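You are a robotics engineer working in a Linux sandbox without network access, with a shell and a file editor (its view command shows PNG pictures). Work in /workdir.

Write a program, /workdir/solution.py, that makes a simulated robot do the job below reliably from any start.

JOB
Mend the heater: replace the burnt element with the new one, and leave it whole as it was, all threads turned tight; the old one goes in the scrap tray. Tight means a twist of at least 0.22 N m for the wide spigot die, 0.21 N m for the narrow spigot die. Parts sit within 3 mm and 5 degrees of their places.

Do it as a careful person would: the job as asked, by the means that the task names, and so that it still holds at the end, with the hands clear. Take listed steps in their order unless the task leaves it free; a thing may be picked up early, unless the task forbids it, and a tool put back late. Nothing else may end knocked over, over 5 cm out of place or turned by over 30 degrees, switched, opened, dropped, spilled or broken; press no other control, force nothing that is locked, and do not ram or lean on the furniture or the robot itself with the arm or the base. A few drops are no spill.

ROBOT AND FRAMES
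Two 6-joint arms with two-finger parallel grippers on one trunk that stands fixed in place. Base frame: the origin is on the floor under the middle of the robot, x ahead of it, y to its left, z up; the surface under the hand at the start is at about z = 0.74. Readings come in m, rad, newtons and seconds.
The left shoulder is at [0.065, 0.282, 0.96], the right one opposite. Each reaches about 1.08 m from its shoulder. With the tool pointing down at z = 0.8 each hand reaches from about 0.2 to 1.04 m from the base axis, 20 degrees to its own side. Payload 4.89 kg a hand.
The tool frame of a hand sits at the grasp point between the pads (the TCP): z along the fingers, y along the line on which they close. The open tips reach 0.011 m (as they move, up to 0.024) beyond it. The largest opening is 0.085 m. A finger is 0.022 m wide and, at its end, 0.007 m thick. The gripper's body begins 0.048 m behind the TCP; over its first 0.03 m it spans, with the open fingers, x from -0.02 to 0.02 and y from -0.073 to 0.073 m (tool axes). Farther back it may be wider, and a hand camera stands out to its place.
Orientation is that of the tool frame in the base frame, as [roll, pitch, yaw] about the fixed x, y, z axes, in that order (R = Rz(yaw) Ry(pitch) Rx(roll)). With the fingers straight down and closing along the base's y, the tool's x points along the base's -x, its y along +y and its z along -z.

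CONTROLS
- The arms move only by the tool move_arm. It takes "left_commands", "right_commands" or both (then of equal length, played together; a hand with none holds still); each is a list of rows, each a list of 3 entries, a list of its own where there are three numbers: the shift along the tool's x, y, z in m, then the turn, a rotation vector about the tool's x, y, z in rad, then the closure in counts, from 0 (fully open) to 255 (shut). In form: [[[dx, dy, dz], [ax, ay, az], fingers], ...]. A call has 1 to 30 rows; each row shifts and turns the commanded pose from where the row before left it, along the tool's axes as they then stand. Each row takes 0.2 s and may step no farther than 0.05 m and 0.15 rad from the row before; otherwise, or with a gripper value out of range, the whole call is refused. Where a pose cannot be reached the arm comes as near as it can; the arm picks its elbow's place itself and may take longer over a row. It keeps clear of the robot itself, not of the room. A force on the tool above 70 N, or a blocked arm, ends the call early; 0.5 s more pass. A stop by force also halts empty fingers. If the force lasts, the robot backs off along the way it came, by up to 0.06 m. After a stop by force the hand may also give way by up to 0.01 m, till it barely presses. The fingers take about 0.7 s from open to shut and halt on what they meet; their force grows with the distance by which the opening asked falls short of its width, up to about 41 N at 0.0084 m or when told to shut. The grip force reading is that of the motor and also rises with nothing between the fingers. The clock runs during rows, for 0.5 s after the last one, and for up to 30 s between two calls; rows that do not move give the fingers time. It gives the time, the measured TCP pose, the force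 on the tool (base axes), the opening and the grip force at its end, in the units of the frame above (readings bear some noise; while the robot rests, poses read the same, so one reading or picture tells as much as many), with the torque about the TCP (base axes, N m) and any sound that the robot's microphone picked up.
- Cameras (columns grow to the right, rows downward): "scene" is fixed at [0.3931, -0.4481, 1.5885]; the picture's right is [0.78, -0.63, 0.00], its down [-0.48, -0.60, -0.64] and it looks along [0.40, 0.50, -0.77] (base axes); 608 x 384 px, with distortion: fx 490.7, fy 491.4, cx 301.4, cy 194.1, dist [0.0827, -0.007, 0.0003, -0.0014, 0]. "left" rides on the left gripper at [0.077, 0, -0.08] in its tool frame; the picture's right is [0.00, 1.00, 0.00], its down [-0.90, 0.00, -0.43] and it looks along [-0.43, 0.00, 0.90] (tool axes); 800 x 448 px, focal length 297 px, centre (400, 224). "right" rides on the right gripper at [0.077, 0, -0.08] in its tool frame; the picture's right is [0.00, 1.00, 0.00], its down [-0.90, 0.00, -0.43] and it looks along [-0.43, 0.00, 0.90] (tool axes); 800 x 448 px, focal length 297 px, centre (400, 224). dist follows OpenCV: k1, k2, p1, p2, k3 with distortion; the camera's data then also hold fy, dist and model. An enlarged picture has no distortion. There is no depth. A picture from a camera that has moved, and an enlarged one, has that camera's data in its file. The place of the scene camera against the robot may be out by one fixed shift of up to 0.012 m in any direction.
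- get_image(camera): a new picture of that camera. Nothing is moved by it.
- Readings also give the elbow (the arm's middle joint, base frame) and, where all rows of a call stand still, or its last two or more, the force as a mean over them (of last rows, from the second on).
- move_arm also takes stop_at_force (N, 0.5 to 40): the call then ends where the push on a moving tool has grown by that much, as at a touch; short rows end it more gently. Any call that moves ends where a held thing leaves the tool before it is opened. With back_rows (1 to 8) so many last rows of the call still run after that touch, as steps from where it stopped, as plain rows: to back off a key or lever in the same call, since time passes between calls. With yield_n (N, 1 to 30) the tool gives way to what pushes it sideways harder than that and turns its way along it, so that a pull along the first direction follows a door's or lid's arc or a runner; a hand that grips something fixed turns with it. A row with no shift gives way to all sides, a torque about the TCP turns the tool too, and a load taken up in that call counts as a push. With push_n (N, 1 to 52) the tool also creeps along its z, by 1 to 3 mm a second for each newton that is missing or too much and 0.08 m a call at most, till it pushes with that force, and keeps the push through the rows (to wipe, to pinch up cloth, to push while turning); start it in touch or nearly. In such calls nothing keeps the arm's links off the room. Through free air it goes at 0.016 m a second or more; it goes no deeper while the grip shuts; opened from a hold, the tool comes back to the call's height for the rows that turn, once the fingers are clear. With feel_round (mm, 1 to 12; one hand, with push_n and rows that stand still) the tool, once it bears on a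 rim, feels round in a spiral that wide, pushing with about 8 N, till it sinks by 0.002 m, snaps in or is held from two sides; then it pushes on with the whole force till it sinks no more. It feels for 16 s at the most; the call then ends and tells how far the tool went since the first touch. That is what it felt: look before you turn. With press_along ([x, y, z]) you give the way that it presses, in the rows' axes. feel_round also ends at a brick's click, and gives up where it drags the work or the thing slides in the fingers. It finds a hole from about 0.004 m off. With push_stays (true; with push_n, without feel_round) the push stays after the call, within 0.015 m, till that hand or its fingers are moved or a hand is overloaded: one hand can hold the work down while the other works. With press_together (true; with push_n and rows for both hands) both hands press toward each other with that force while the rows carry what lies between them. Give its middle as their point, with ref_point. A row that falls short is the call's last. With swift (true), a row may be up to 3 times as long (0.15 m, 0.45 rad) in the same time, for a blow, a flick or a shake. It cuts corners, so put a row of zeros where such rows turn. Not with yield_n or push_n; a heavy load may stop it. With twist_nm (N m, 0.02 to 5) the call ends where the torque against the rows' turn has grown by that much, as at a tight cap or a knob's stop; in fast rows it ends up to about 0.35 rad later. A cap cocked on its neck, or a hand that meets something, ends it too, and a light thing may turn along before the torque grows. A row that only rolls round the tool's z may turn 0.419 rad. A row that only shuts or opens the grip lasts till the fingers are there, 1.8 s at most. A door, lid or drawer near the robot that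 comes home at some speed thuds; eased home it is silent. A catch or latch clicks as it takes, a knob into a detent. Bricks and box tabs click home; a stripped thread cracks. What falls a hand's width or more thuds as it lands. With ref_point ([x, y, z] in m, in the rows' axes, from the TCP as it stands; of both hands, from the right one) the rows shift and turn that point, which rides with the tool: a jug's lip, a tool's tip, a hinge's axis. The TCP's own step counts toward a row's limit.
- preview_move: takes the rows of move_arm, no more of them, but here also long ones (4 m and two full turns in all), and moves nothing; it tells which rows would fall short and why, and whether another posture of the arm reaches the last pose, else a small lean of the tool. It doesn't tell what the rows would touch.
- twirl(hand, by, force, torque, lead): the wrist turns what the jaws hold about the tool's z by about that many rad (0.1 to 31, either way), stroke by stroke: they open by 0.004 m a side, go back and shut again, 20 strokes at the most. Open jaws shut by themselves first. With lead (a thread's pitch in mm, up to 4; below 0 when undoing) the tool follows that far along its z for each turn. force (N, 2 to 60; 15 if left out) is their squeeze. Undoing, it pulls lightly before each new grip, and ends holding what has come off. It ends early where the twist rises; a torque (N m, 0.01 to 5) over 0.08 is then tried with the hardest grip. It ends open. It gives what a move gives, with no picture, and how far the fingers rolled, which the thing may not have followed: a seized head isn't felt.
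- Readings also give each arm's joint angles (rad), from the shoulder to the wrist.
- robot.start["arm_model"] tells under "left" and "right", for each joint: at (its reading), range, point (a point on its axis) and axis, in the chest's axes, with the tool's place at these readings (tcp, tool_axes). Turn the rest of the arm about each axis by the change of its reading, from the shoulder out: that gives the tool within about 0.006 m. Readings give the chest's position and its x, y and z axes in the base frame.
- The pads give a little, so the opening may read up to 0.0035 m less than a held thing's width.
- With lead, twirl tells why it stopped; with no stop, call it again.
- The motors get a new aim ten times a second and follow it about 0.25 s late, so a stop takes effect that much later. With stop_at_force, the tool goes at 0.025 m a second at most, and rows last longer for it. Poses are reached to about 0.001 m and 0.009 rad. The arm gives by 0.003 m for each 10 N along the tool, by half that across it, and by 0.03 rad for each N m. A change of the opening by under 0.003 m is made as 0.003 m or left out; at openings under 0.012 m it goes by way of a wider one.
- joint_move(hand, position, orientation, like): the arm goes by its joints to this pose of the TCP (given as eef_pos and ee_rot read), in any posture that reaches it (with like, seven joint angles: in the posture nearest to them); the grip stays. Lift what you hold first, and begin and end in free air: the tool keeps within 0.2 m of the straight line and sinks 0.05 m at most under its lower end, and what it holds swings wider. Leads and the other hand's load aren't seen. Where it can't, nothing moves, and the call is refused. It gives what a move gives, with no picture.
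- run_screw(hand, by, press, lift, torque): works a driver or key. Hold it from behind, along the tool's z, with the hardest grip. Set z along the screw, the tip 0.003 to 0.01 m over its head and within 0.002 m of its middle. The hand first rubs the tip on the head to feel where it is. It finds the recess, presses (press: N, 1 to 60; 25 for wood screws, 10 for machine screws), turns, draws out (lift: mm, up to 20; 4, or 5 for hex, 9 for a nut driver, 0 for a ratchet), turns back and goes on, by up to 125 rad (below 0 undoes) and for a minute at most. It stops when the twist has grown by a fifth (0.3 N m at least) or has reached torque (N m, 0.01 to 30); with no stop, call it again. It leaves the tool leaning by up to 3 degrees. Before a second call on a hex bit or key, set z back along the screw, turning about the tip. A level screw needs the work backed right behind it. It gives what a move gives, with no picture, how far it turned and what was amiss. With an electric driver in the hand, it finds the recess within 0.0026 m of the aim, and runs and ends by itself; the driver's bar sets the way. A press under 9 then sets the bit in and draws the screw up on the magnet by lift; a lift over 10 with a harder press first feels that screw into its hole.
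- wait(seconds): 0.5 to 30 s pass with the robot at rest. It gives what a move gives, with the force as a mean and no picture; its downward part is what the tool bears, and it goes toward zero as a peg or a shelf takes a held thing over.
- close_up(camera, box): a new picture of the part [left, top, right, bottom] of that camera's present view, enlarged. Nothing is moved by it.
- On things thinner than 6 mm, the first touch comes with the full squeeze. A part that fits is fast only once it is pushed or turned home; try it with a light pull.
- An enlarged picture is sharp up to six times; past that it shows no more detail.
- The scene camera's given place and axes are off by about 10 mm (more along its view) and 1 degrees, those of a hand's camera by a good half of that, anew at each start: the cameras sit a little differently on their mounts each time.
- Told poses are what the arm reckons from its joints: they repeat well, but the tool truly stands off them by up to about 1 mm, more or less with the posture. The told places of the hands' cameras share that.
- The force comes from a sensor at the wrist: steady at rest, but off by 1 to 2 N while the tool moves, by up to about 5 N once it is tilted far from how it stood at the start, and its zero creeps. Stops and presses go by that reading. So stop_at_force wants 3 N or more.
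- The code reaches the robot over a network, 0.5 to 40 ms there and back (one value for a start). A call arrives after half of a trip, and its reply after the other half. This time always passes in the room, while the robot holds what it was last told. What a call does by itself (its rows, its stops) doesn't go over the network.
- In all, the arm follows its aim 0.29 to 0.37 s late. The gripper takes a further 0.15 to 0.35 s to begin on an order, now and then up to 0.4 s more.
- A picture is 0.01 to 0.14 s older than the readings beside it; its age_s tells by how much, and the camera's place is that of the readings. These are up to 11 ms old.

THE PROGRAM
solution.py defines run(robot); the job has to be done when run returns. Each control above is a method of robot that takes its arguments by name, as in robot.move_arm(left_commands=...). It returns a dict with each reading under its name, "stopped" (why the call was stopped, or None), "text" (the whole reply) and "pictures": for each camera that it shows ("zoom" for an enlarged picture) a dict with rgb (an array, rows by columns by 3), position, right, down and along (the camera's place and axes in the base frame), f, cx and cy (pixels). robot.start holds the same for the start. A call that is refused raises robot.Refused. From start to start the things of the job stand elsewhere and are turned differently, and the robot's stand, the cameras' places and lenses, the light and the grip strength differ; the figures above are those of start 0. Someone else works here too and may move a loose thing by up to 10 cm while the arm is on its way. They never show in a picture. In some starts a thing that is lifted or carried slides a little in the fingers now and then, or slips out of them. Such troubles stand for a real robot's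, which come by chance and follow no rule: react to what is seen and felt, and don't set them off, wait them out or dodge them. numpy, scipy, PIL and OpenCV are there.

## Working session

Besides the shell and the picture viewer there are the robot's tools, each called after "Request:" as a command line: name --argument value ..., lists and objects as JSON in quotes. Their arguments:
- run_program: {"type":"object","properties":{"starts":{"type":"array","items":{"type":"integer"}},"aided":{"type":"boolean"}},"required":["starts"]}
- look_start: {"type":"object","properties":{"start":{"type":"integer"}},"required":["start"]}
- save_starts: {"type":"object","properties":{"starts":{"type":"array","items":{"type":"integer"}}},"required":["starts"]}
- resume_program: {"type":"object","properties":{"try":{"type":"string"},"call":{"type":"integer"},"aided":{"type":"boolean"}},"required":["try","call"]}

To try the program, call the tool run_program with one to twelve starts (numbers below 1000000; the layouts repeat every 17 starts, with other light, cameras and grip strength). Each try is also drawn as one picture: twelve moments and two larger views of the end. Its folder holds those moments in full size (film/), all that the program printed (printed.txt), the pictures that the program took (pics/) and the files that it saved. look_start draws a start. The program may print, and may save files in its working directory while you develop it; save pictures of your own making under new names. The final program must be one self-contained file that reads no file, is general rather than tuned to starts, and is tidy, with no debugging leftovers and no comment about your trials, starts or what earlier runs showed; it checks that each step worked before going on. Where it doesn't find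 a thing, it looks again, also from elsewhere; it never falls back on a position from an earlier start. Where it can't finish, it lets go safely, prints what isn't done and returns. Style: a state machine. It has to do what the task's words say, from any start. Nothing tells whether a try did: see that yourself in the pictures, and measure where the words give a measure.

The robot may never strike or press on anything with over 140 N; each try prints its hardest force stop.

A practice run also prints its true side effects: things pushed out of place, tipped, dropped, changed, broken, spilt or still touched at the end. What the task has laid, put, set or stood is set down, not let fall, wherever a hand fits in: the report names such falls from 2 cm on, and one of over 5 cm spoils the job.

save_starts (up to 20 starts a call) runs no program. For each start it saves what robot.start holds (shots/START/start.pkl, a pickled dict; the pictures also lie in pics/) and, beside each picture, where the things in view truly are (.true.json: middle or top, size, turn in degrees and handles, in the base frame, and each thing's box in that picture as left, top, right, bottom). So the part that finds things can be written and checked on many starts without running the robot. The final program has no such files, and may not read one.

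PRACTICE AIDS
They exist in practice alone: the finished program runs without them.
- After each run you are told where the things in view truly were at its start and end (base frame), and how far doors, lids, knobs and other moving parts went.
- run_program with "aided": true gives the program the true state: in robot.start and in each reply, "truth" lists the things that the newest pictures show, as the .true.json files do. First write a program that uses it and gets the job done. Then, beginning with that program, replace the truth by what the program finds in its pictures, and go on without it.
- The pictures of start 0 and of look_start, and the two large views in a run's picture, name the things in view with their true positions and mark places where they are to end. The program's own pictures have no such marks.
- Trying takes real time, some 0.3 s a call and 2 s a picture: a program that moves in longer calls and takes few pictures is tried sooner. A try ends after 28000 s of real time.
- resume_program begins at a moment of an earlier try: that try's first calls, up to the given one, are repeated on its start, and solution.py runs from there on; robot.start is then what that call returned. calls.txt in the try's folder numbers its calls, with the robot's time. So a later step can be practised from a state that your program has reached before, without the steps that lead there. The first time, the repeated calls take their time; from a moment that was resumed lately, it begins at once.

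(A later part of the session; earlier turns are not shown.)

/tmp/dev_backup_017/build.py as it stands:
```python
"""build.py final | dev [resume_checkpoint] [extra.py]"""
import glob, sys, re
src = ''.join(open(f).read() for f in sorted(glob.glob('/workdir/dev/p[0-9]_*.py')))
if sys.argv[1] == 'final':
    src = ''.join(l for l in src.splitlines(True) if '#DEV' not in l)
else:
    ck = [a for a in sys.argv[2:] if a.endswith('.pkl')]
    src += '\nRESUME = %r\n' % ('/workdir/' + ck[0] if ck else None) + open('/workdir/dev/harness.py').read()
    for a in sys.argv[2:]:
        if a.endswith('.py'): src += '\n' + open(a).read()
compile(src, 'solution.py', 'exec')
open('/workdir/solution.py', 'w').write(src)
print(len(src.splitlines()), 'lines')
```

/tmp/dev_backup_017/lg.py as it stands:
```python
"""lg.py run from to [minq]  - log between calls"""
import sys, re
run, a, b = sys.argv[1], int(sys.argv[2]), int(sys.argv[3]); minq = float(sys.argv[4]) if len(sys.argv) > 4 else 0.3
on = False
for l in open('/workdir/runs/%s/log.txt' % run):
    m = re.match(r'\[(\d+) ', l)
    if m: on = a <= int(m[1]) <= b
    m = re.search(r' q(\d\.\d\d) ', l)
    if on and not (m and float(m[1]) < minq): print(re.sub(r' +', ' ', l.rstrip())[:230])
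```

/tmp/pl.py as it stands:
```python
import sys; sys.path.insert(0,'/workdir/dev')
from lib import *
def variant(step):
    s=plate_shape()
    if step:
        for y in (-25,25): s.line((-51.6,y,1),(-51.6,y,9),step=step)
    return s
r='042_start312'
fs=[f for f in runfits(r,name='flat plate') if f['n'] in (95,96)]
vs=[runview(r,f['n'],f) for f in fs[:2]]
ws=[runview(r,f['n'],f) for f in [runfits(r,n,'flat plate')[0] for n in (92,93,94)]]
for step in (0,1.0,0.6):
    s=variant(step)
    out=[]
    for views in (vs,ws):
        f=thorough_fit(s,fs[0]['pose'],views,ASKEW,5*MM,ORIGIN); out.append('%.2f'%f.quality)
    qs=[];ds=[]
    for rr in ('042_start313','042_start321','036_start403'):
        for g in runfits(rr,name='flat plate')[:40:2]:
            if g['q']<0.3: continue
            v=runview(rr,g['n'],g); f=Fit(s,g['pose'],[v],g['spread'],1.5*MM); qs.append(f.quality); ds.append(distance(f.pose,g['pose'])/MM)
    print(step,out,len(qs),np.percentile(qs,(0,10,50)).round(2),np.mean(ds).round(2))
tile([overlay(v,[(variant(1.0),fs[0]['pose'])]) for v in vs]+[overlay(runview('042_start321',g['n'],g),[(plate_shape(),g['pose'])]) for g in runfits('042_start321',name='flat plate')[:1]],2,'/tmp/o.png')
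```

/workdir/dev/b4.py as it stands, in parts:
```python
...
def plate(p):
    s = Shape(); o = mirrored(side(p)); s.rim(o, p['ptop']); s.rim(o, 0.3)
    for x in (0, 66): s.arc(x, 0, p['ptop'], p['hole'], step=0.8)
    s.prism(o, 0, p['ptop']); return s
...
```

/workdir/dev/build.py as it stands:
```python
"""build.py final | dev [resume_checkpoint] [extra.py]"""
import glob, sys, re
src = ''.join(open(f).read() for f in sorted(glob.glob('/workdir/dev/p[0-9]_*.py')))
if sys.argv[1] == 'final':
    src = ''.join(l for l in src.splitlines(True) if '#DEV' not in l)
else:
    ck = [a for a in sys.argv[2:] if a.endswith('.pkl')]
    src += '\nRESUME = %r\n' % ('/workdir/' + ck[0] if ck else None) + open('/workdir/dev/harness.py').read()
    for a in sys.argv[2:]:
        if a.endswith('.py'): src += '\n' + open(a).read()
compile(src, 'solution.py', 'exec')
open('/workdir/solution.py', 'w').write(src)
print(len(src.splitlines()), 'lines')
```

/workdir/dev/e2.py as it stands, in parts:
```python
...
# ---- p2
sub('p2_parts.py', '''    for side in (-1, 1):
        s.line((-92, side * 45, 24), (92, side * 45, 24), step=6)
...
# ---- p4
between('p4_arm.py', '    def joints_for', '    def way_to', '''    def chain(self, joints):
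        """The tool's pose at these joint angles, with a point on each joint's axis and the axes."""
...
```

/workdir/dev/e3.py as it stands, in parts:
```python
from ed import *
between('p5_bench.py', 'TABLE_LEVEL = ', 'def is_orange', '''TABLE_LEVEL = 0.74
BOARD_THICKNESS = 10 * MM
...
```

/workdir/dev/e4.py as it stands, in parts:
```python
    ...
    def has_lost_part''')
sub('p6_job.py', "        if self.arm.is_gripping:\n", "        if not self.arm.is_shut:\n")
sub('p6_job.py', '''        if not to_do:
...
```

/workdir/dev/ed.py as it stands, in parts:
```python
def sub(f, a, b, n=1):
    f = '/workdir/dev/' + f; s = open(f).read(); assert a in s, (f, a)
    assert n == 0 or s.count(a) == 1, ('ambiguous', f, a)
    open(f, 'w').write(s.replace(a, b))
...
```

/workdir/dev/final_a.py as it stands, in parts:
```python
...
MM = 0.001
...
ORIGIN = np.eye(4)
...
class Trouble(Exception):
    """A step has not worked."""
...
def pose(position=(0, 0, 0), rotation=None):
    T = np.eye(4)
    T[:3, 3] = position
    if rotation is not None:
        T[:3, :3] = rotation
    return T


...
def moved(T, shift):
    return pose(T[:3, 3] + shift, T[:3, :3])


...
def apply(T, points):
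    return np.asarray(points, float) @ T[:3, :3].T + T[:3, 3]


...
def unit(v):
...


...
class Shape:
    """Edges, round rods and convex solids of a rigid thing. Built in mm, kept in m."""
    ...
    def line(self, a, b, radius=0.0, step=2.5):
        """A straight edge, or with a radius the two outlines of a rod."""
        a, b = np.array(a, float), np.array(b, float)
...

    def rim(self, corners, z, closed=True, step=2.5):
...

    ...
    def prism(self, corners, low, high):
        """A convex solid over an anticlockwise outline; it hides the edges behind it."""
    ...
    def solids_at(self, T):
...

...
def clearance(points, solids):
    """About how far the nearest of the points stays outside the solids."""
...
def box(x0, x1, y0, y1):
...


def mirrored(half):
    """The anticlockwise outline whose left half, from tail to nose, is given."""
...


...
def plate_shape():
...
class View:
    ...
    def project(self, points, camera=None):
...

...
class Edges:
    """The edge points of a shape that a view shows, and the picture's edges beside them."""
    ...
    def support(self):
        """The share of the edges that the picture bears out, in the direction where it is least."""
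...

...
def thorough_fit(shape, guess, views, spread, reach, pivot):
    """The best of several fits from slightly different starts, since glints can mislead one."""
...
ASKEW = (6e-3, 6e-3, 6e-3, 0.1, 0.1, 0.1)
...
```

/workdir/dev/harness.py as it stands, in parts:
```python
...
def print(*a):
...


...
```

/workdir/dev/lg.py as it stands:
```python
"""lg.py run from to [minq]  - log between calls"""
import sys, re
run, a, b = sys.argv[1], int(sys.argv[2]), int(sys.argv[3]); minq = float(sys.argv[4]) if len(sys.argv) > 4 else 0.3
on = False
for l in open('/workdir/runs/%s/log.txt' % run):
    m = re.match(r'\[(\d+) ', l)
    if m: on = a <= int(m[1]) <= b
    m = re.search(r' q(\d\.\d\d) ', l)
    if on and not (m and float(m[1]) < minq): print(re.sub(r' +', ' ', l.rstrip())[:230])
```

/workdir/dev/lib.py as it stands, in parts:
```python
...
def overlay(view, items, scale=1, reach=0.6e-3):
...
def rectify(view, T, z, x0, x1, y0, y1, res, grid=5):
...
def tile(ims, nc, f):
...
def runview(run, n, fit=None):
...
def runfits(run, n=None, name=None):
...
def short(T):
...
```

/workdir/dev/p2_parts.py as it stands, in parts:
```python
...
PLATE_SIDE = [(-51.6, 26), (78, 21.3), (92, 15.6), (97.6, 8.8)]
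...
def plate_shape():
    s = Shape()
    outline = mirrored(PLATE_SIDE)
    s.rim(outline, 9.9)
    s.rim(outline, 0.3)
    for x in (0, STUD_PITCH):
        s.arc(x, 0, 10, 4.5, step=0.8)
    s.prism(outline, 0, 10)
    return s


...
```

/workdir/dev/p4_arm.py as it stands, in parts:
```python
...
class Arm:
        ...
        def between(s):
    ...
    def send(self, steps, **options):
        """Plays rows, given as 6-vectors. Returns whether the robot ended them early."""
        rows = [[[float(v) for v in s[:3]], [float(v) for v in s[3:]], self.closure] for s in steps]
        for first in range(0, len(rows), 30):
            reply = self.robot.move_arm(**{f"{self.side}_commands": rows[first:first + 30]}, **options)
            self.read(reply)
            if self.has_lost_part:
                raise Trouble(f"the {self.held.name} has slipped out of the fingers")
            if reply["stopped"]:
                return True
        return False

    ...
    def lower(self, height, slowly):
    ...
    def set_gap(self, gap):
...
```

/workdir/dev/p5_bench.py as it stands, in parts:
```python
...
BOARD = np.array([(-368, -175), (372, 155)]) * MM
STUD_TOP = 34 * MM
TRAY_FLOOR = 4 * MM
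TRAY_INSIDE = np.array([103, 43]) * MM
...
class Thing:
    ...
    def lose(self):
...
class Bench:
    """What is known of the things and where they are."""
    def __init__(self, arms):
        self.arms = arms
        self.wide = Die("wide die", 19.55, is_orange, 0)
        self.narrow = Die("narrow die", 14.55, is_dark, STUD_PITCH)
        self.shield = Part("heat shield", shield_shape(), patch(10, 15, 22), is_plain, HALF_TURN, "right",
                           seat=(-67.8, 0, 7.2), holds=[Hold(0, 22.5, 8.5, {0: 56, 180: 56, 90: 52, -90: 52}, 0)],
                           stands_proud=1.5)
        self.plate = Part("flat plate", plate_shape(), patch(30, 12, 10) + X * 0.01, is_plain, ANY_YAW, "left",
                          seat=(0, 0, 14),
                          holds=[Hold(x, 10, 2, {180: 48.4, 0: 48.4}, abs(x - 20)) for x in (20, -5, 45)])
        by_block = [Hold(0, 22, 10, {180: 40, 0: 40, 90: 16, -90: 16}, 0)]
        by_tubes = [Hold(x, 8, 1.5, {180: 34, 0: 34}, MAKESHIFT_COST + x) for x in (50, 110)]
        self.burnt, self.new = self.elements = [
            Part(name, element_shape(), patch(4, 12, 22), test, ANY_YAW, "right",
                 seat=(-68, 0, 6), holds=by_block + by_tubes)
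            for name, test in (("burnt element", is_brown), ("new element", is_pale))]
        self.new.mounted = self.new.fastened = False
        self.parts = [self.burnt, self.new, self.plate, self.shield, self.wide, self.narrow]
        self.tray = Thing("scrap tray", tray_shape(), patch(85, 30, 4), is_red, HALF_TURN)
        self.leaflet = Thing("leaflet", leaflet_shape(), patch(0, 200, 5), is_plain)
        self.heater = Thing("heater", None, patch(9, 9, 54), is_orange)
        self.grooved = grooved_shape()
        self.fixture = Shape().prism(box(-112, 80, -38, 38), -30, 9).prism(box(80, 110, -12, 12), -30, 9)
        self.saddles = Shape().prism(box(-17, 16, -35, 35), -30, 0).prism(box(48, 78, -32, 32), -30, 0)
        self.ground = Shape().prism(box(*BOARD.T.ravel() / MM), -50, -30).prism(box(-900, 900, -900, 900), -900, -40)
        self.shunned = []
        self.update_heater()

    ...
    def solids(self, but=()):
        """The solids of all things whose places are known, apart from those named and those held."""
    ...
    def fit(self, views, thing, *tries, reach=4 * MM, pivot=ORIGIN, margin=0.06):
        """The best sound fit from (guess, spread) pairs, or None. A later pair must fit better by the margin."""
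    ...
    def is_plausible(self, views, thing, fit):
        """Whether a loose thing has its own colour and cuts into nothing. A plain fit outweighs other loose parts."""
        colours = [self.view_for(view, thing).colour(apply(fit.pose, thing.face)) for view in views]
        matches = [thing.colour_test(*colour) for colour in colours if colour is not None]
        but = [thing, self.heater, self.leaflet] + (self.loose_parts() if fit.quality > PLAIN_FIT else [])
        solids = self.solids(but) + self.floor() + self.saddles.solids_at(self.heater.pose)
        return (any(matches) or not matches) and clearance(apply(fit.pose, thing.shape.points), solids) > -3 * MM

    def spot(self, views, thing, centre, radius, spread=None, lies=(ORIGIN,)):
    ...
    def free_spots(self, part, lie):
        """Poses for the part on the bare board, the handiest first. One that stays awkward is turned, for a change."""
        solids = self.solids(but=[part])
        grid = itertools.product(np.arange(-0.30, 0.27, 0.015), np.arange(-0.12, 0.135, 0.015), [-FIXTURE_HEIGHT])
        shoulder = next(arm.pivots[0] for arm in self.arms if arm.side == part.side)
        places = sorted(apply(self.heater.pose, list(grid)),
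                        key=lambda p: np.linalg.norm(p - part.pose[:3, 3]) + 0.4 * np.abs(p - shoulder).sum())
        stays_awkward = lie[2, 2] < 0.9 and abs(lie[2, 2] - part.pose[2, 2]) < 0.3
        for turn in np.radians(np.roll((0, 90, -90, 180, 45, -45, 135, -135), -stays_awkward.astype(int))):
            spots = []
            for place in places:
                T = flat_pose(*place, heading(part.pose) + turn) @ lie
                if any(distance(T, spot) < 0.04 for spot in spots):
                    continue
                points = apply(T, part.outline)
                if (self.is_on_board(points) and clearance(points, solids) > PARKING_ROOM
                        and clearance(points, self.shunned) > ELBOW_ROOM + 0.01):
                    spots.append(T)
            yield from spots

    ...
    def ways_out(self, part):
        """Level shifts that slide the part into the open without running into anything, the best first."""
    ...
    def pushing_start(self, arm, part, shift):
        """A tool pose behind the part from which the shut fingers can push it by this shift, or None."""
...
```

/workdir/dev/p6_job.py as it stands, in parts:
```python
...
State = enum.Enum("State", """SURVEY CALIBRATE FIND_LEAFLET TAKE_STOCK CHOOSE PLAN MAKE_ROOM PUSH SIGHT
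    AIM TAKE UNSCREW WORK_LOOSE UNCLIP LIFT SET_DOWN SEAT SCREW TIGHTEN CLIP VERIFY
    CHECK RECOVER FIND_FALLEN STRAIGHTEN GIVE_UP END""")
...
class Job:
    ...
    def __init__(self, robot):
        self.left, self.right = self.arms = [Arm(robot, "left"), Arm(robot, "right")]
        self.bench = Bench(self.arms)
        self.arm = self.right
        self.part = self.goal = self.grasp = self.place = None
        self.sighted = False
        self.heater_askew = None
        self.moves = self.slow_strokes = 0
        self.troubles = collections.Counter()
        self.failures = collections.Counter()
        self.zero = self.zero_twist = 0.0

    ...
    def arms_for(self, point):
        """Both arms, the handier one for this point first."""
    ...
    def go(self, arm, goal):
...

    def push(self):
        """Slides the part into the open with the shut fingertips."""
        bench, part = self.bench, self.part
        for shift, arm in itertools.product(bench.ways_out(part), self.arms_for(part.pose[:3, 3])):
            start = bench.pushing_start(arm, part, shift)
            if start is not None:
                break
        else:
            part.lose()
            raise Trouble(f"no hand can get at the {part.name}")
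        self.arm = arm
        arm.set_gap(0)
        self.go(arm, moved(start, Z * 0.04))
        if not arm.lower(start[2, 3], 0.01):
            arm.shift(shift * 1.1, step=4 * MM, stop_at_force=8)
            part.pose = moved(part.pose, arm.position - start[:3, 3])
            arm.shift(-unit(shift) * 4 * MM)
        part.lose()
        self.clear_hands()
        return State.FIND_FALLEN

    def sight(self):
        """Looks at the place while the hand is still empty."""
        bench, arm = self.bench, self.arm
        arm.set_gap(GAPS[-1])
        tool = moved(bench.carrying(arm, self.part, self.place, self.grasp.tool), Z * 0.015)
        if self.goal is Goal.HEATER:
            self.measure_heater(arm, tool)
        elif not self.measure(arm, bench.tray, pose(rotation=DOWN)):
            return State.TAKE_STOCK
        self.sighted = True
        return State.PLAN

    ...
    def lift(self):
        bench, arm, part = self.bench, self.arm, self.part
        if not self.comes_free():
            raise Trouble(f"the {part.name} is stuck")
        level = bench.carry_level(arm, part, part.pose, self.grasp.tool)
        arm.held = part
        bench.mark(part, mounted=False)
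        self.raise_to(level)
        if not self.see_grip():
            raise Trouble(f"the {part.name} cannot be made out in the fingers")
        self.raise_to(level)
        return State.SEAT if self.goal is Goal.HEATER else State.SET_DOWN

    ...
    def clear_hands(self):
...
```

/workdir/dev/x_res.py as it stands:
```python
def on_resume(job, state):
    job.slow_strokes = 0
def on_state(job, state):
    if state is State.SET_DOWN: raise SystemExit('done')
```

View /tmp/o.png

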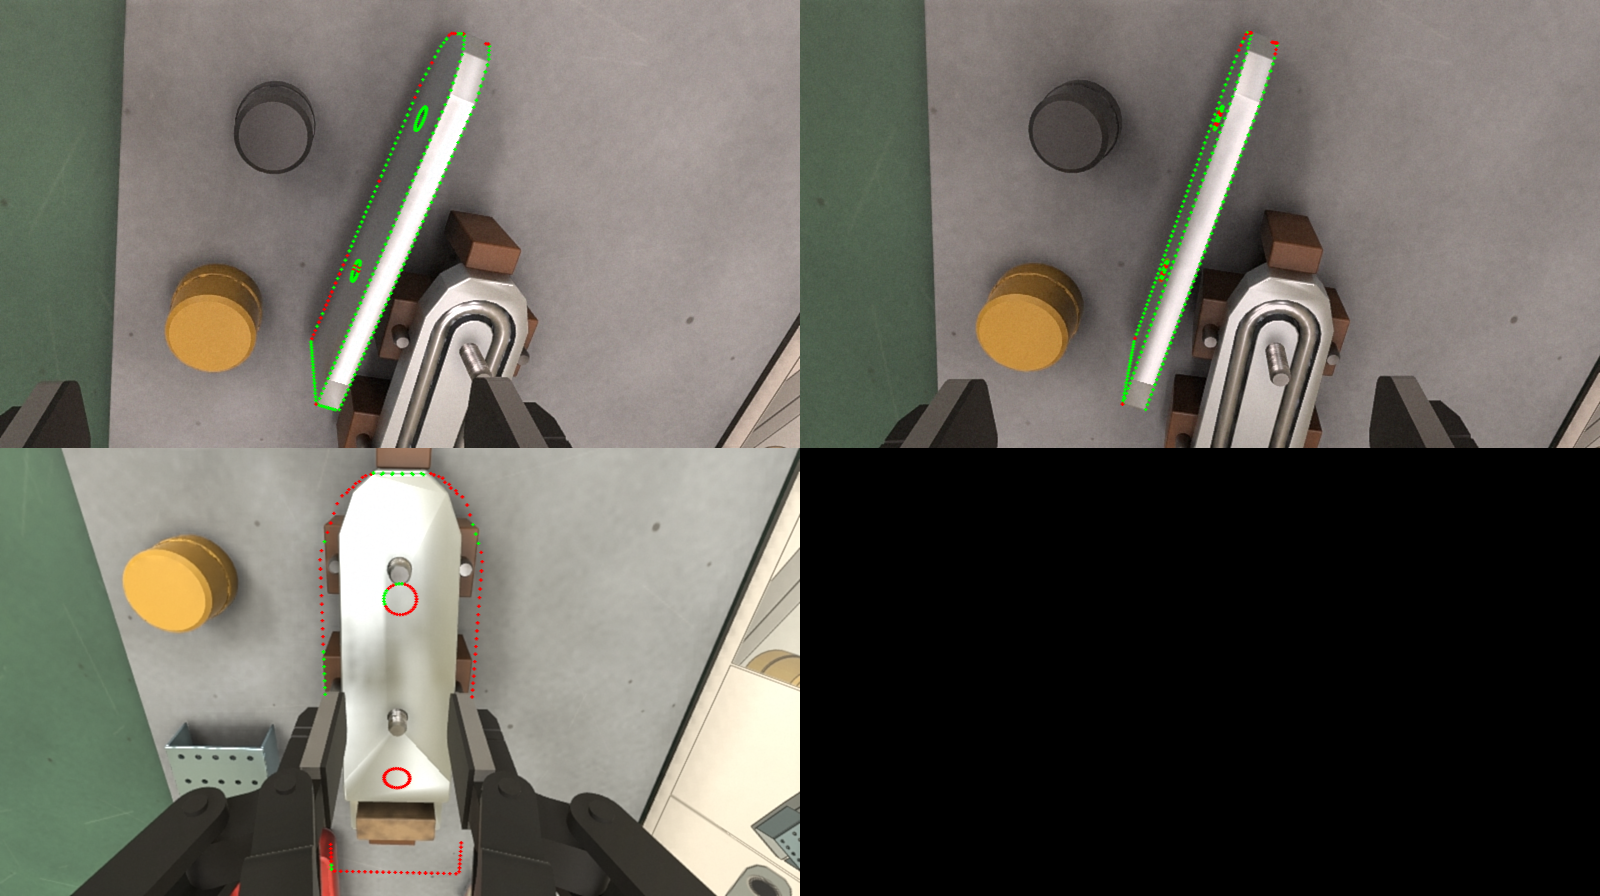

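```bash
cd /workdir/dev; python3 - <<'E'
from ed import *
sub('p2_parts.py','''    s.rim(outline, 0.3)
''','''    s.rim(outline, 0.3)
    for x, y in mirrored([PLATE_SIDE[0], PLATE_SIDE[-1]]):
        s.line((x, y, 1), (x, y, 9), step=1.3)
''')
sub('p4_arm.py','''            if self.has_lost_part:
''','''            if self.has_lost_part or self.held and "left the tool" in reply["text"]:
''')
sub('p5_bench.py','''        self.fixture = Shape().prism(box(-112, 80, -38, 38), -30, 9).prism(box(80, 110, -12, 12), -30, 9)
''','''        self.fixture = Shape().prism(box(-20, 80, -38, 38), -30, 9).prism(box(-111, 110, -16, 16), -30, 8)
        self.no_parking = Shape().prism(box(-112, 80, -38, 38), -30, 9)
''')
sub('p5_bench.py','''        solids = self.solids(but=[part])
        grid =''','''        solids = self.solids(but=[part]) + self.no_parking.solids_at(self.heater.pose)
        grid =''')
sub('p5_bench.py','''        return (any(matches) or not matches) and clearance(apply(fit.pose, thing.shape.points), solids) > -3 * MM
''','''        return ((any(matches) or not matches) and clearance(apply(fit.pose, thing.shape.points), solids) > -3 * MM
                and clearance(apply(self.heater.pose, HEATER_CORE), thing.shape.solids_at(fit.pose)) > 0)
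''')
sub('p5_bench.py','''STUD_TOP = 34 * MM
''','''HEATER_CORE = np.array([(x, 0, z) for x in (-30, 30) for z in (3, 11)]) * MM
STUD_TOP = 34 * MM
''')
between('p6_job.py','    def push(self):','    def sight(self):','''    def push(self):
        """Slides the part into the open with the shut fingertips. A way that proves blocked is not tried again."""
        bench, part = self.bench, self.part
        shifts = (s for s in bench.ways_out(part) if all(unit(s) @ way < 0.8 for way in self.blocked_ways))
        for shift, arm in itertools.product(shifts, self.arms_for(part.pose[:3, 3])):
            start = bench.pushing_start(arm, part, shift)
            if start is not None:
                break
        else:
            part.lose()
            raise Trouble(f"no hand can get at the {part.name}")
        self.arm = arm
        arm.set_gap(0)
        self.go(arm, moved(start, Z * 0.04))
        blocked = arm.lower(start[2, 3], 0.01)
        if not blocked:
            blocked = arm.shift(shift * 1.1, step=4 * MM, stop_at_force=8)
            part.pose = moved(part.pose, arm.position - start[:3, 3])
            arm.shift(-unit(shift) * 4 * MM)
        self.blocked_ways = self.blocked_ways + [unit(shift)] if blocked else []
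        part.lose()
        self.clear_hands()
        return State.FIND_FALLEN

''')
sub('p6_job.py','''        self.heater_askew = None
        self.moves''','''        self.heater_askew = None
        self.blocked_ways = []
        self.moves''')
sub('p6_job.py','''        arm.held = part
        bench.mark''','''        arm.held, self.blocked_ways = part, []
        bench.mark''')
open('x_res.py','w').write('''def on_resume(job, state):
    job.slow_strokes = 0; job.blocked_ways = []
    b = Bench([]); job.bench.fixture, job.bench.no_parking = b.fixture, b.no_parking
    job.bench.plate.shape = b.plate.shape
def on_state(job, state):
    if state is State.SCREW: raise SystemExit('done')
''')
E
sed -i 's/for step in (0,1.0,0.6)/for step in (0,)/' /tmp/pl.py; python3 /tmp/pl.py; cd ..; ls runs/042_start312/ck | grep FIND_FALLEN; python3 dev/build.py dev runs/042_start312/ck/422_FIND_FALLEN.pkl /workdir/dev/x_res.py
```

```text
0 ['0.37', '0.47'] 13 [0.38 0.61 0.8 ] 0.2
317_FIND_FALLEN.pkl
422_FIND_FALLEN.pkl
2319 lines
```

```bash
cd /workdir/dev; cat > /tmp/pl2.py <<'E'
import sys; sys.path.insert(0,'/workdir/dev')
from lib import *
r='042_start312'
fs=[f for f in runfits(r,name='flat plate') if f['n'] in (95,96)]
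vs=[runview(r,f['n'],f) for f in fs[:2]]
s=plate_shape(); f=thorough_fit(s,fs[0]['pose'],vs,ASKEW,5*MM,ORIGIN)
print(f.quality, short(f.pose), [Edges(v,s,f.pose,0.6*MM).support() for v in vs])
ims=[]
for v in vs:
    im=overlay(v,[(s,f.pose)],5)
    for p in ((-51,-26,5),(97,-9,5)):
        c=(v.project(apply(f.pose,np.array(p)*MM))*5).astype(int); ims.append(im[max(c[1]-150,0):c[1]+150,c[0]-150:c[0]+150])
tile(ims,4,'/tmp/o.png')
E
python3 /tmp/pl2.py
```

```text
0.3739515655065237 (644.5 122.2 774.8 | -89.5 2.7 80.2) [np.float64(0.5634101850808014), np.float64(0.1844929459325211)]
```

View /tmp/o.png

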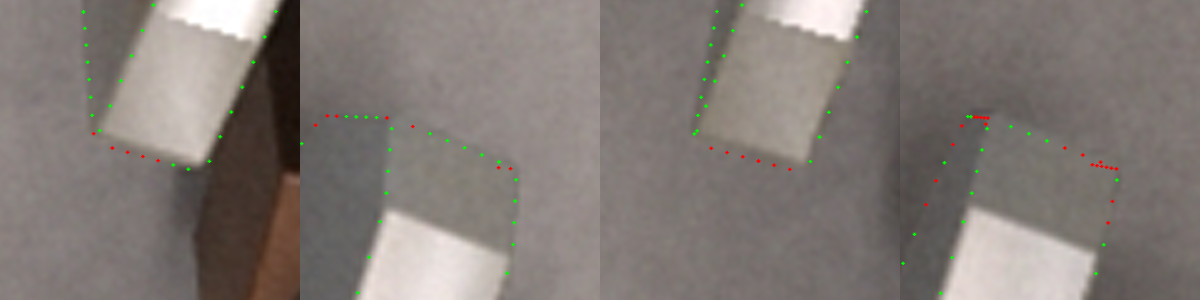

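```bash
cd /workdir/dev; sed -i 's/mirrored(\[PLATE_SIDE\[0\], PLATE_SIDE\[-1\]\])/mirrored([(-50.9, 26), PLATE_SIDE[2]])/; s/(x, y, 9), step=1.3)/(x, y, 9), step=1)/' p2_parts.py; python3 /tmp/pl.py; cd ..; python3 dev/build.py dev runs/042_start312/ck/422_FIND_FALLEN.pkl /workdir/dev/x_res.py
```

```text
0 ['0.61', '0.54'] 13 [0.39 0.61 0.78] 0.2
2319 lines
```

Request:
resume_program --try "042_start312" --call 422 --aided true

```text
start 312: the program ran to its end; ended at 1131 s after 197 calls; force stops 0; side effects: rw wide is still touched; picture: runs/045_start312/film.png
truly, at the start (base frame, m): element middle [0.87, -0.224, 0.76], turned -179.0 degrees; flat plate half middle [0.684, 0.063, 0.799], turned -90.0 degrees; perforated heat shield middle [0.684, -0.028, 0.799], turned -90.0 degrees; wide spigot die middle [0.684, 0.04, 0.819], turned -90.0 degrees; narrow spigot die middle [0.684, 0.106, 0.819], turned -90.0 degrees; scrap top [0.697, -0.215, 0.754], turned -108.0 degrees; grooved plate half middle [0.684, 0.041, 0.797], turned -90.0 degrees; rework kit board middle [0.694, 0.042, 0.765], turned -90.0 degrees; scrap tray middle [0.697, -0.215, 0.762], turned -108.0 degrees
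truly, at the end (base frame, m): element middle [0.684, 0.048, 0.796], turned -90.0 degrees; flat plate half middle [0.683, 0.064, 0.799], turned -90.0 degrees; perforated heat shield middle [0.684, -0.028, 0.799], turned -89.0 degrees; wide spigot die middle [0.684, 0.04, 0.824], turned 166.0 degrees; narrow spigot die middle [0.592, 0.175, 0.765], turned 166.0 degrees; burnt element middle [0.698, -0.213, 0.764], turned -108.0 degrees; scrap top [0.697, -0.215, 0.754], turned -108.0 degrees; grooved plate half middle [0.684, 0.041, 0.797], turned -90.0 degrees; rework kit board middle [0.694, 0.042, 0.765], turned -90.0 degrees; scrap tray middle [0.697, -0.215, 0.762], turned -108.0 degrees; rework kit leaflet middle [0.964, 0.042, 0.873], turned -90.0 degrees
[457] TAKE: the flat plate is not before the fingers
[619] done: calls 619 sim 1131.3 real 1557
```

```bash
cd /workdir; python3 dev/lg.py 045_start312 440 530 0.45 | grep -v "^ fit p[0-9]*,[0-9]*,[0-9]* " | grep -v "TAKE_STOCK\|CHOOSE" | cut -c1-130 | head -40; python3 dev/build.py dev runs/042_start320/ck/423_TAKE_STOCK.pkl /workdir/dev/x_res.py
```

```text
 fit p92 narrow die LEVEL q0.70 s1.00 (592.4 174.4 751.3 | -0.0 0.0 162.0) d=[ 2.7 0.1 0. -0. 0. -0. ] col=[99 93 90]
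 fit p92 narrow die ASKEW q0.70 s1.00 (592.4 174.4 751.7 | -0.1 0.4 162.0) d=[ 2.6 0. 0.4 -1.4 6.6 0. ] col=[99 93 90]
 fit p93,94 narrow die LEVEL q0.77 s1.00 (592.4 174.7 750.7 | 0.0 -0.0 162.0) d=[ 0. -0.3 -0.6 0.1 -0. -0. ] col=[90 81 79]
 fit p93,94 narrow die ASKEW q0.77 s1.00 (592.5 174.6 750.5 | 0.1 -0.1 162.0) d=[-0. -0.3 -0.8 2.3 -1.7 -0. ] col=[90 81 78]
[447 t832 r1151] PLAN flat plate MAT left
[447 t832 r1153] AIM flat plate MAT left
 fit p95,96 flat plate ASKEW q0.60 s0.89 (634.3 124.6 775.4 | 90.5 1.3 80.1) d=[ 0.5 0.3 -0.3 -0.7 -2.2 16.6] col=[151 142 134]
[452 t842 r1161] TAKE flat plate MAT left
 fit p97 flat plate BETWEEN_PADS q0.49 s1.00 (633.7 124.4 775.4 | 90.8 1.3 80.1) d=[-0.3 -0.1 -0.5 5.2 0.4 -0.2] col=[159 148 143]
 fit p97 flat plate ASKEW q0.84 s1.00 (633.4 123.8 765.6 | 91.2 0.1 80.1) d=[-0.6 -9.9 -0.7 12.4 0. 21.1] col=[159 150 144]
>>> TAKE: the flat plate is not before the fingers
[457 t847 r1165] RECOVER flat plate MAT left
 fit p101,102 flat plate ASKEW q0.57 s1.00 (634.5 123.8 774.4 | 90.5 2.7 80.1) d=[-0.1 -0.6 -0.2 13. -2.6 -5.4] col=[255 247 245]
[471 t903 r1313] PLAN flat plate MAT left
[471 t903 r1316] AIM flat plate MAT left
 fit p103,104 flat plate ASKEW q0.59 s0.90 (634.5 124.5 775.6 | 90.4 1.0 80.3) d=[ 0.6 1.2 -0.2 -1.2 2.3 30.9] col=[154 147 141]
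[476 t911 r1322] TAKE flat plate MAT left
 fit p105 flat plate BETWEEN_PADS q0.65 s1.00 (634.2 124.5 775.6 | 90.4 1.0 79.8) d=[ 0. -0. -0.2 0.8 -7.6 -0.3] col=[123 114 106]
 fit p105 flat plate ASKEW q0.67 s1.00 (634.1 124.2 775.4 | 90.5 1.9 79.8) d=[ -0.3 -0.2 -0.3 1.8 -8.3 -16.5] col=[123 114 106]
 truth flat plate half [0.643, 0.146, 0.774] -99.0 90 [0.745, 0.803]
 fit p106 flat plate BETWEEN_PADS q0.72 s0.65 (634.0 124.8 775.9 | 90.4 1.0 80.2) d=[ 0.3 0.4 -0.5 0.5 -1.6 -0.6] col=[69 63 60]
 fit p106 flat plate ASKEW q0.73 s0.65 (634.0 124.8 776.0 | 90.5 1.2 80.2) d=[ 0.2 0.4 -0.5 1.4 -1.7 -3.9] col=[73 67 64]
[487 t923 r1332] LIFT flat plate MAT left
 free? 2.9
 truth flat plate half [0.643, 0.147, 0.81] -99.0 90 [0.781, 0.839]
 fit p107 flat plate IN_GRIP q0.69 s0.65 (633.8 125.0 812.1 | 90.7 1.1 80.6) d=[-0.2 0.1 -0.1 3.5 9.2 -1.2] col=[133 129 125]
 fit p107 flat plate SLID q0.67 s0.65 (633.4 123.2 809.2 | 91.2 4.8 80.6) d=[ -1.9 -2.8 -0.2 10.7 8.1 -66.1] col=[146 138 134]
[490 t927 r1337] SET_DOWN flat plate MAT left
 truth flat plate half [0.628, 0.238, 0.808] 160.0 131 [0.784, 0.832]
 fit p108 flat plate IN_GRIP q0.51 s0.66 (608.6 249.6 806.2 | 49.8 0.0 -19.6) d=[-0.1 0.1 0.6 0.5 -1.3 -1. ] col=[133 127 123]
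 fit p108 flat plate SLID q0.55 s0.66 (608.6 249.5 806.1 | 49.8 0.3 -19.9) d=[-0.1 -0.1 0.6 1.5 -1.1 -7.2] col=[135 128 123]
[499 t953 r1373] VERIFY flat plate MAT left
 truth flat plate half [0.63, 0.243, 0.755] 160.0 180 [0.75, 0.76]
 fit p111 flat plate LEVEL q0.91 s1.00 (608.0 250.9 751.0 | 0.0 0.0 -20.0) d=[ 2.8 -1.5 -0.3 0. 0.1 7.8] col=[253 254 253]
 fit p112,113 flat plate LEVEL q0.84 s0.98 (608.2 251.0 750.9 | -0.0 -0.0 -20.0) d=[ 0.2 0.2 -0.4 -0.1 -0.2 0.2] col=[197 188 181]
[510 t968 r1386] PLAN flat plate HEATER left
[510 t968 r1386] SIGHT flat plate HEATER left
 fit p114 heater IN_FIXTURE q0.87 s1.00 (684.4 40.2 781.3 | 0.0 -0.0 90.4) d=[ 0. 0. -0. 0. -0. -1.1] col=[140 125 109]
[512 t972 r1389] PLAN flat plate HEATER left
[512 t972 r1389] AIM flat plate HEATER left
2319 lines
```

Request:
resume_program --try "042_start320" --call 423 --aided true

```text
start 320: the program ran to its end; ended at 927 s after 118 calls; force stops 0; side effects: rw wide is still touched; picture: runs/046_start320/film.png
truly, at the start (base frame, m): element middle [0.908, -0.249, 0.76], turned 164.0 degrees; flat plate half middle [0.734, 0.063, 0.799], turned -90.0 degrees; perforated heat shield middle [0.734, -0.028, 0.799], turned -90.0 degrees; wide spigot die middle [0.734, 0.04, 0.819], turned -90.0 degrees; narrow spigot die middle [0.734, 0.106, 0.819], turned -90.0 degrees; scrap top [0.639, 0.058, 0.754], turned 98.0 degrees; grooved plate half middle [0.734, 0.041, 0.797], turned -90.0 degrees; scrap tray middle [0.639, 0.058, 0.762], turned 98.0 degrees
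truly, at the end (base frame, m): element middle [0.734, 0.047, 0.796], turned -90.0 degrees; flat plate half middle [0.733, 0.064, 0.799], turned -89.0 degrees; perforated heat shield middle [0.734, -0.028, 0.799], turned -90.0 degrees; wide spigot die middle [0.734, 0.04, 0.824], turned 163.0 degrees; narrow spigot die middle [0.72, 0.205, 0.765], turned 164.0 degrees; burnt element middle [0.64, 0.059, 0.764], turned -82.0 degrees; scrap top [0.639, 0.058, 0.754], turned 98.0 degrees; grooved plate half middle [0.734, 0.041, 0.797], turned -90.0 degrees; rework kit board middle [0.744, 0.042, 0.765], turned -90.0 degrees; scrap tray middle [0.639, 0.058, 0.762], turned 98.0 degrees; rework kit leaflet middle [1.026, 0.032, 0.873], turned -91.0 degrees
[428] AIM: the heat shield cannot be taken as planned
[541] done: calls 541 sim 927.2 real 880
```

```bash
cd /workdir/dev; grep "truth flat" ../runs/045_start312/log.txt | tail -3; python3 - <<'E'
from lib import *
a=[f for f in runfits('042_start312',name='flat plate') if f['q']>0.7 and f['pose'][2,3]<0.755 and f['n']<92]
b=[f for f in runfits('045_start312',name='flat plate') if f['q']>0.7 and f['pose'][2,3]<0.755 and f['n']>111]
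ims=[]
for fa,fb in zip(list({f['n']:f for f in a}.values())[:5:2],list({f['n']:f for f in b}.values())[:5:2]):
    for r,f in (('042_start312',fa),('045_start312',fb)):
        ims.append(rectify(runview(r,f['n'],f),f['pose'],10,-60,105,-32,32,0.22,grid=0))
tile(ims,2,'/tmp/o.png')
E
```

```text
      truth flat plate half [0.63, 0.244, 0.792] 160.0 180 [0.787, 0.797]
      truth flat plate half [0.685, 0.063, 0.839] -89.0 180 [0.834, 0.845]
      truth flat plate half [0.684, 0.063, 0.799] -90.0 180 [0.794, 0.804]
```

View /tmp/o.png

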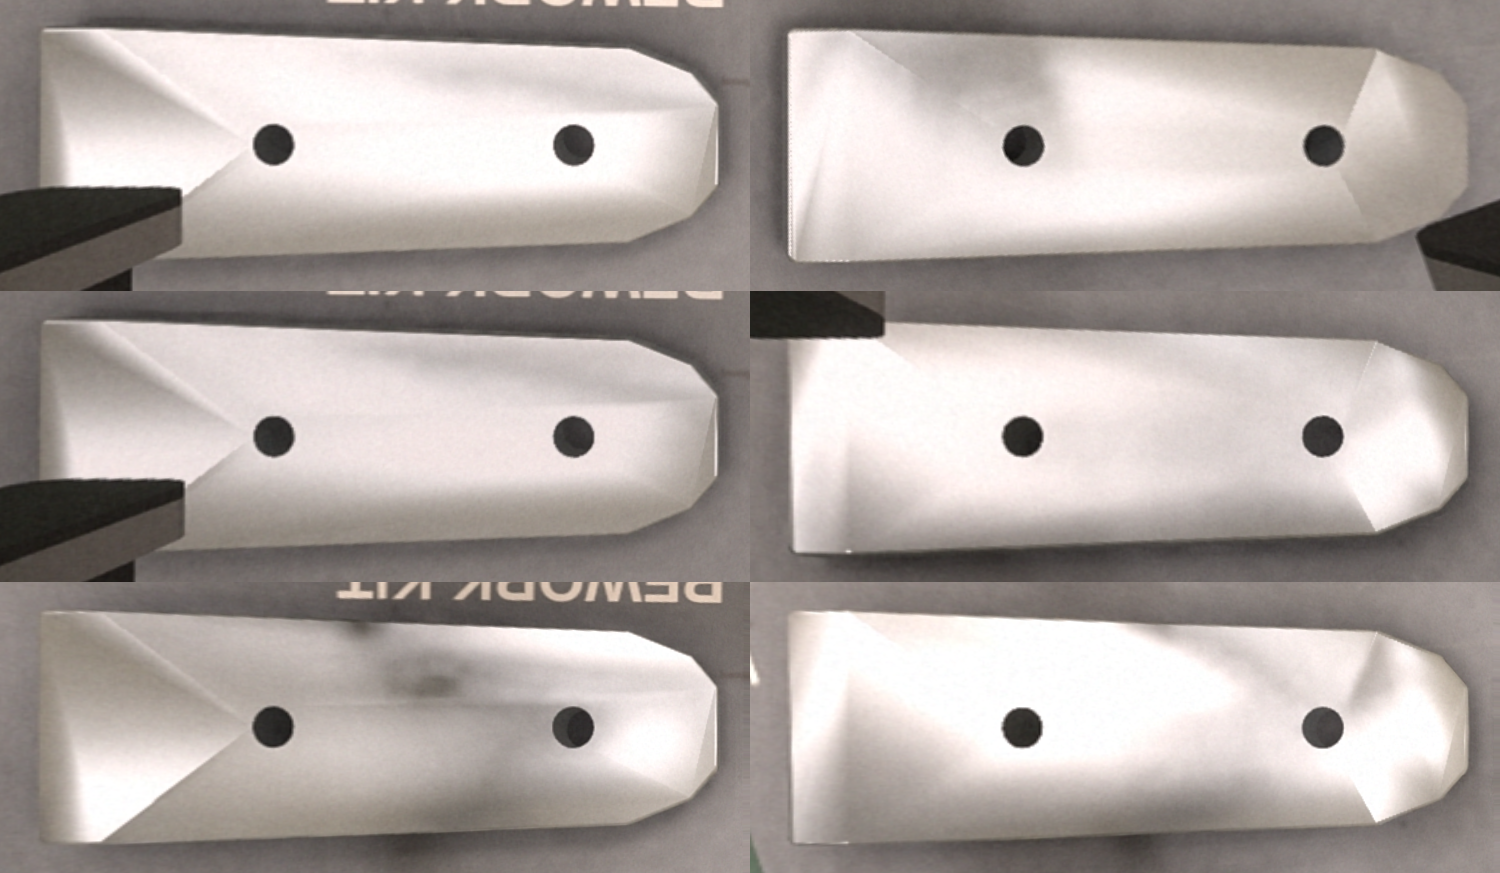

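```bash
cd /workdir/dev; awk 'length>120 && !/#DEV/' p*.py; python3 t4.py 12 | tail -11 | cut -c1-100; cd ..; python3 dev/build.py final; cp solution.py dev/final_b.py; grep -n "DEV\|note(" solution.py; python3 -m pyflakes solution.py 2>&1 | head
```

```text
start 12 (884.0 40.0 780.0 | 0.0 0.0 90.0) init 0.3
   narrow die MAT left lean 0 yaw 90 cost 0.0 (809.0 175.0 750.0 | 0.0 0.0 0.0) 1.5s
   wide die MAT left lean 0 yaw 90 cost 0.0 (779.0 85.0 750.0 | 0.0 0.0 0.0) 1.6s
   heat shield MAT right lean 0 yaw 0 cost 0 (779.0 -35.0 750.0 | 0.0 0.0 90.0) 1.4s
   flat plate MAT left lean 0 yaw 180 cost 0.0 (779.0 280.0 750.0 | 0.0 0.0 90.0) 1.2s
   burnt element TRAY right lean 0 yaw 180 cost 0 (799.0 -129.1 754.0 | 0.0 0.0 -90.0) 0.1s
   new element HEATER right lean 0 yaw 180 cost 0 (884.0 -28.0 786.0 | 0.0 0.0 90.0) 0.1s
   flat plate HEATER left lean 0 yaw 180 cost 0.0 (884.0 40.0 794.0 | 0.0 0.0 90.0) 0.1s
   heat shield HEATER right lean 0 yaw 0 cost 0 (884.0 -27.8 787.2 | 0.0 0.0 90.0) 0.1s
   wide die HEATER left lean 0 yaw 0 cost 0.0 (884.0 40.0 804.0 | 0.0 0.0 0.0) 0.0s
   narrow die HEATER left lean 0 yaw 0 cost 0.0 (884.0 106.0 804.0 | 0.0 0.0 0.0) 0.0s
2171 lines
python3.13: No module named pyflakes
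```

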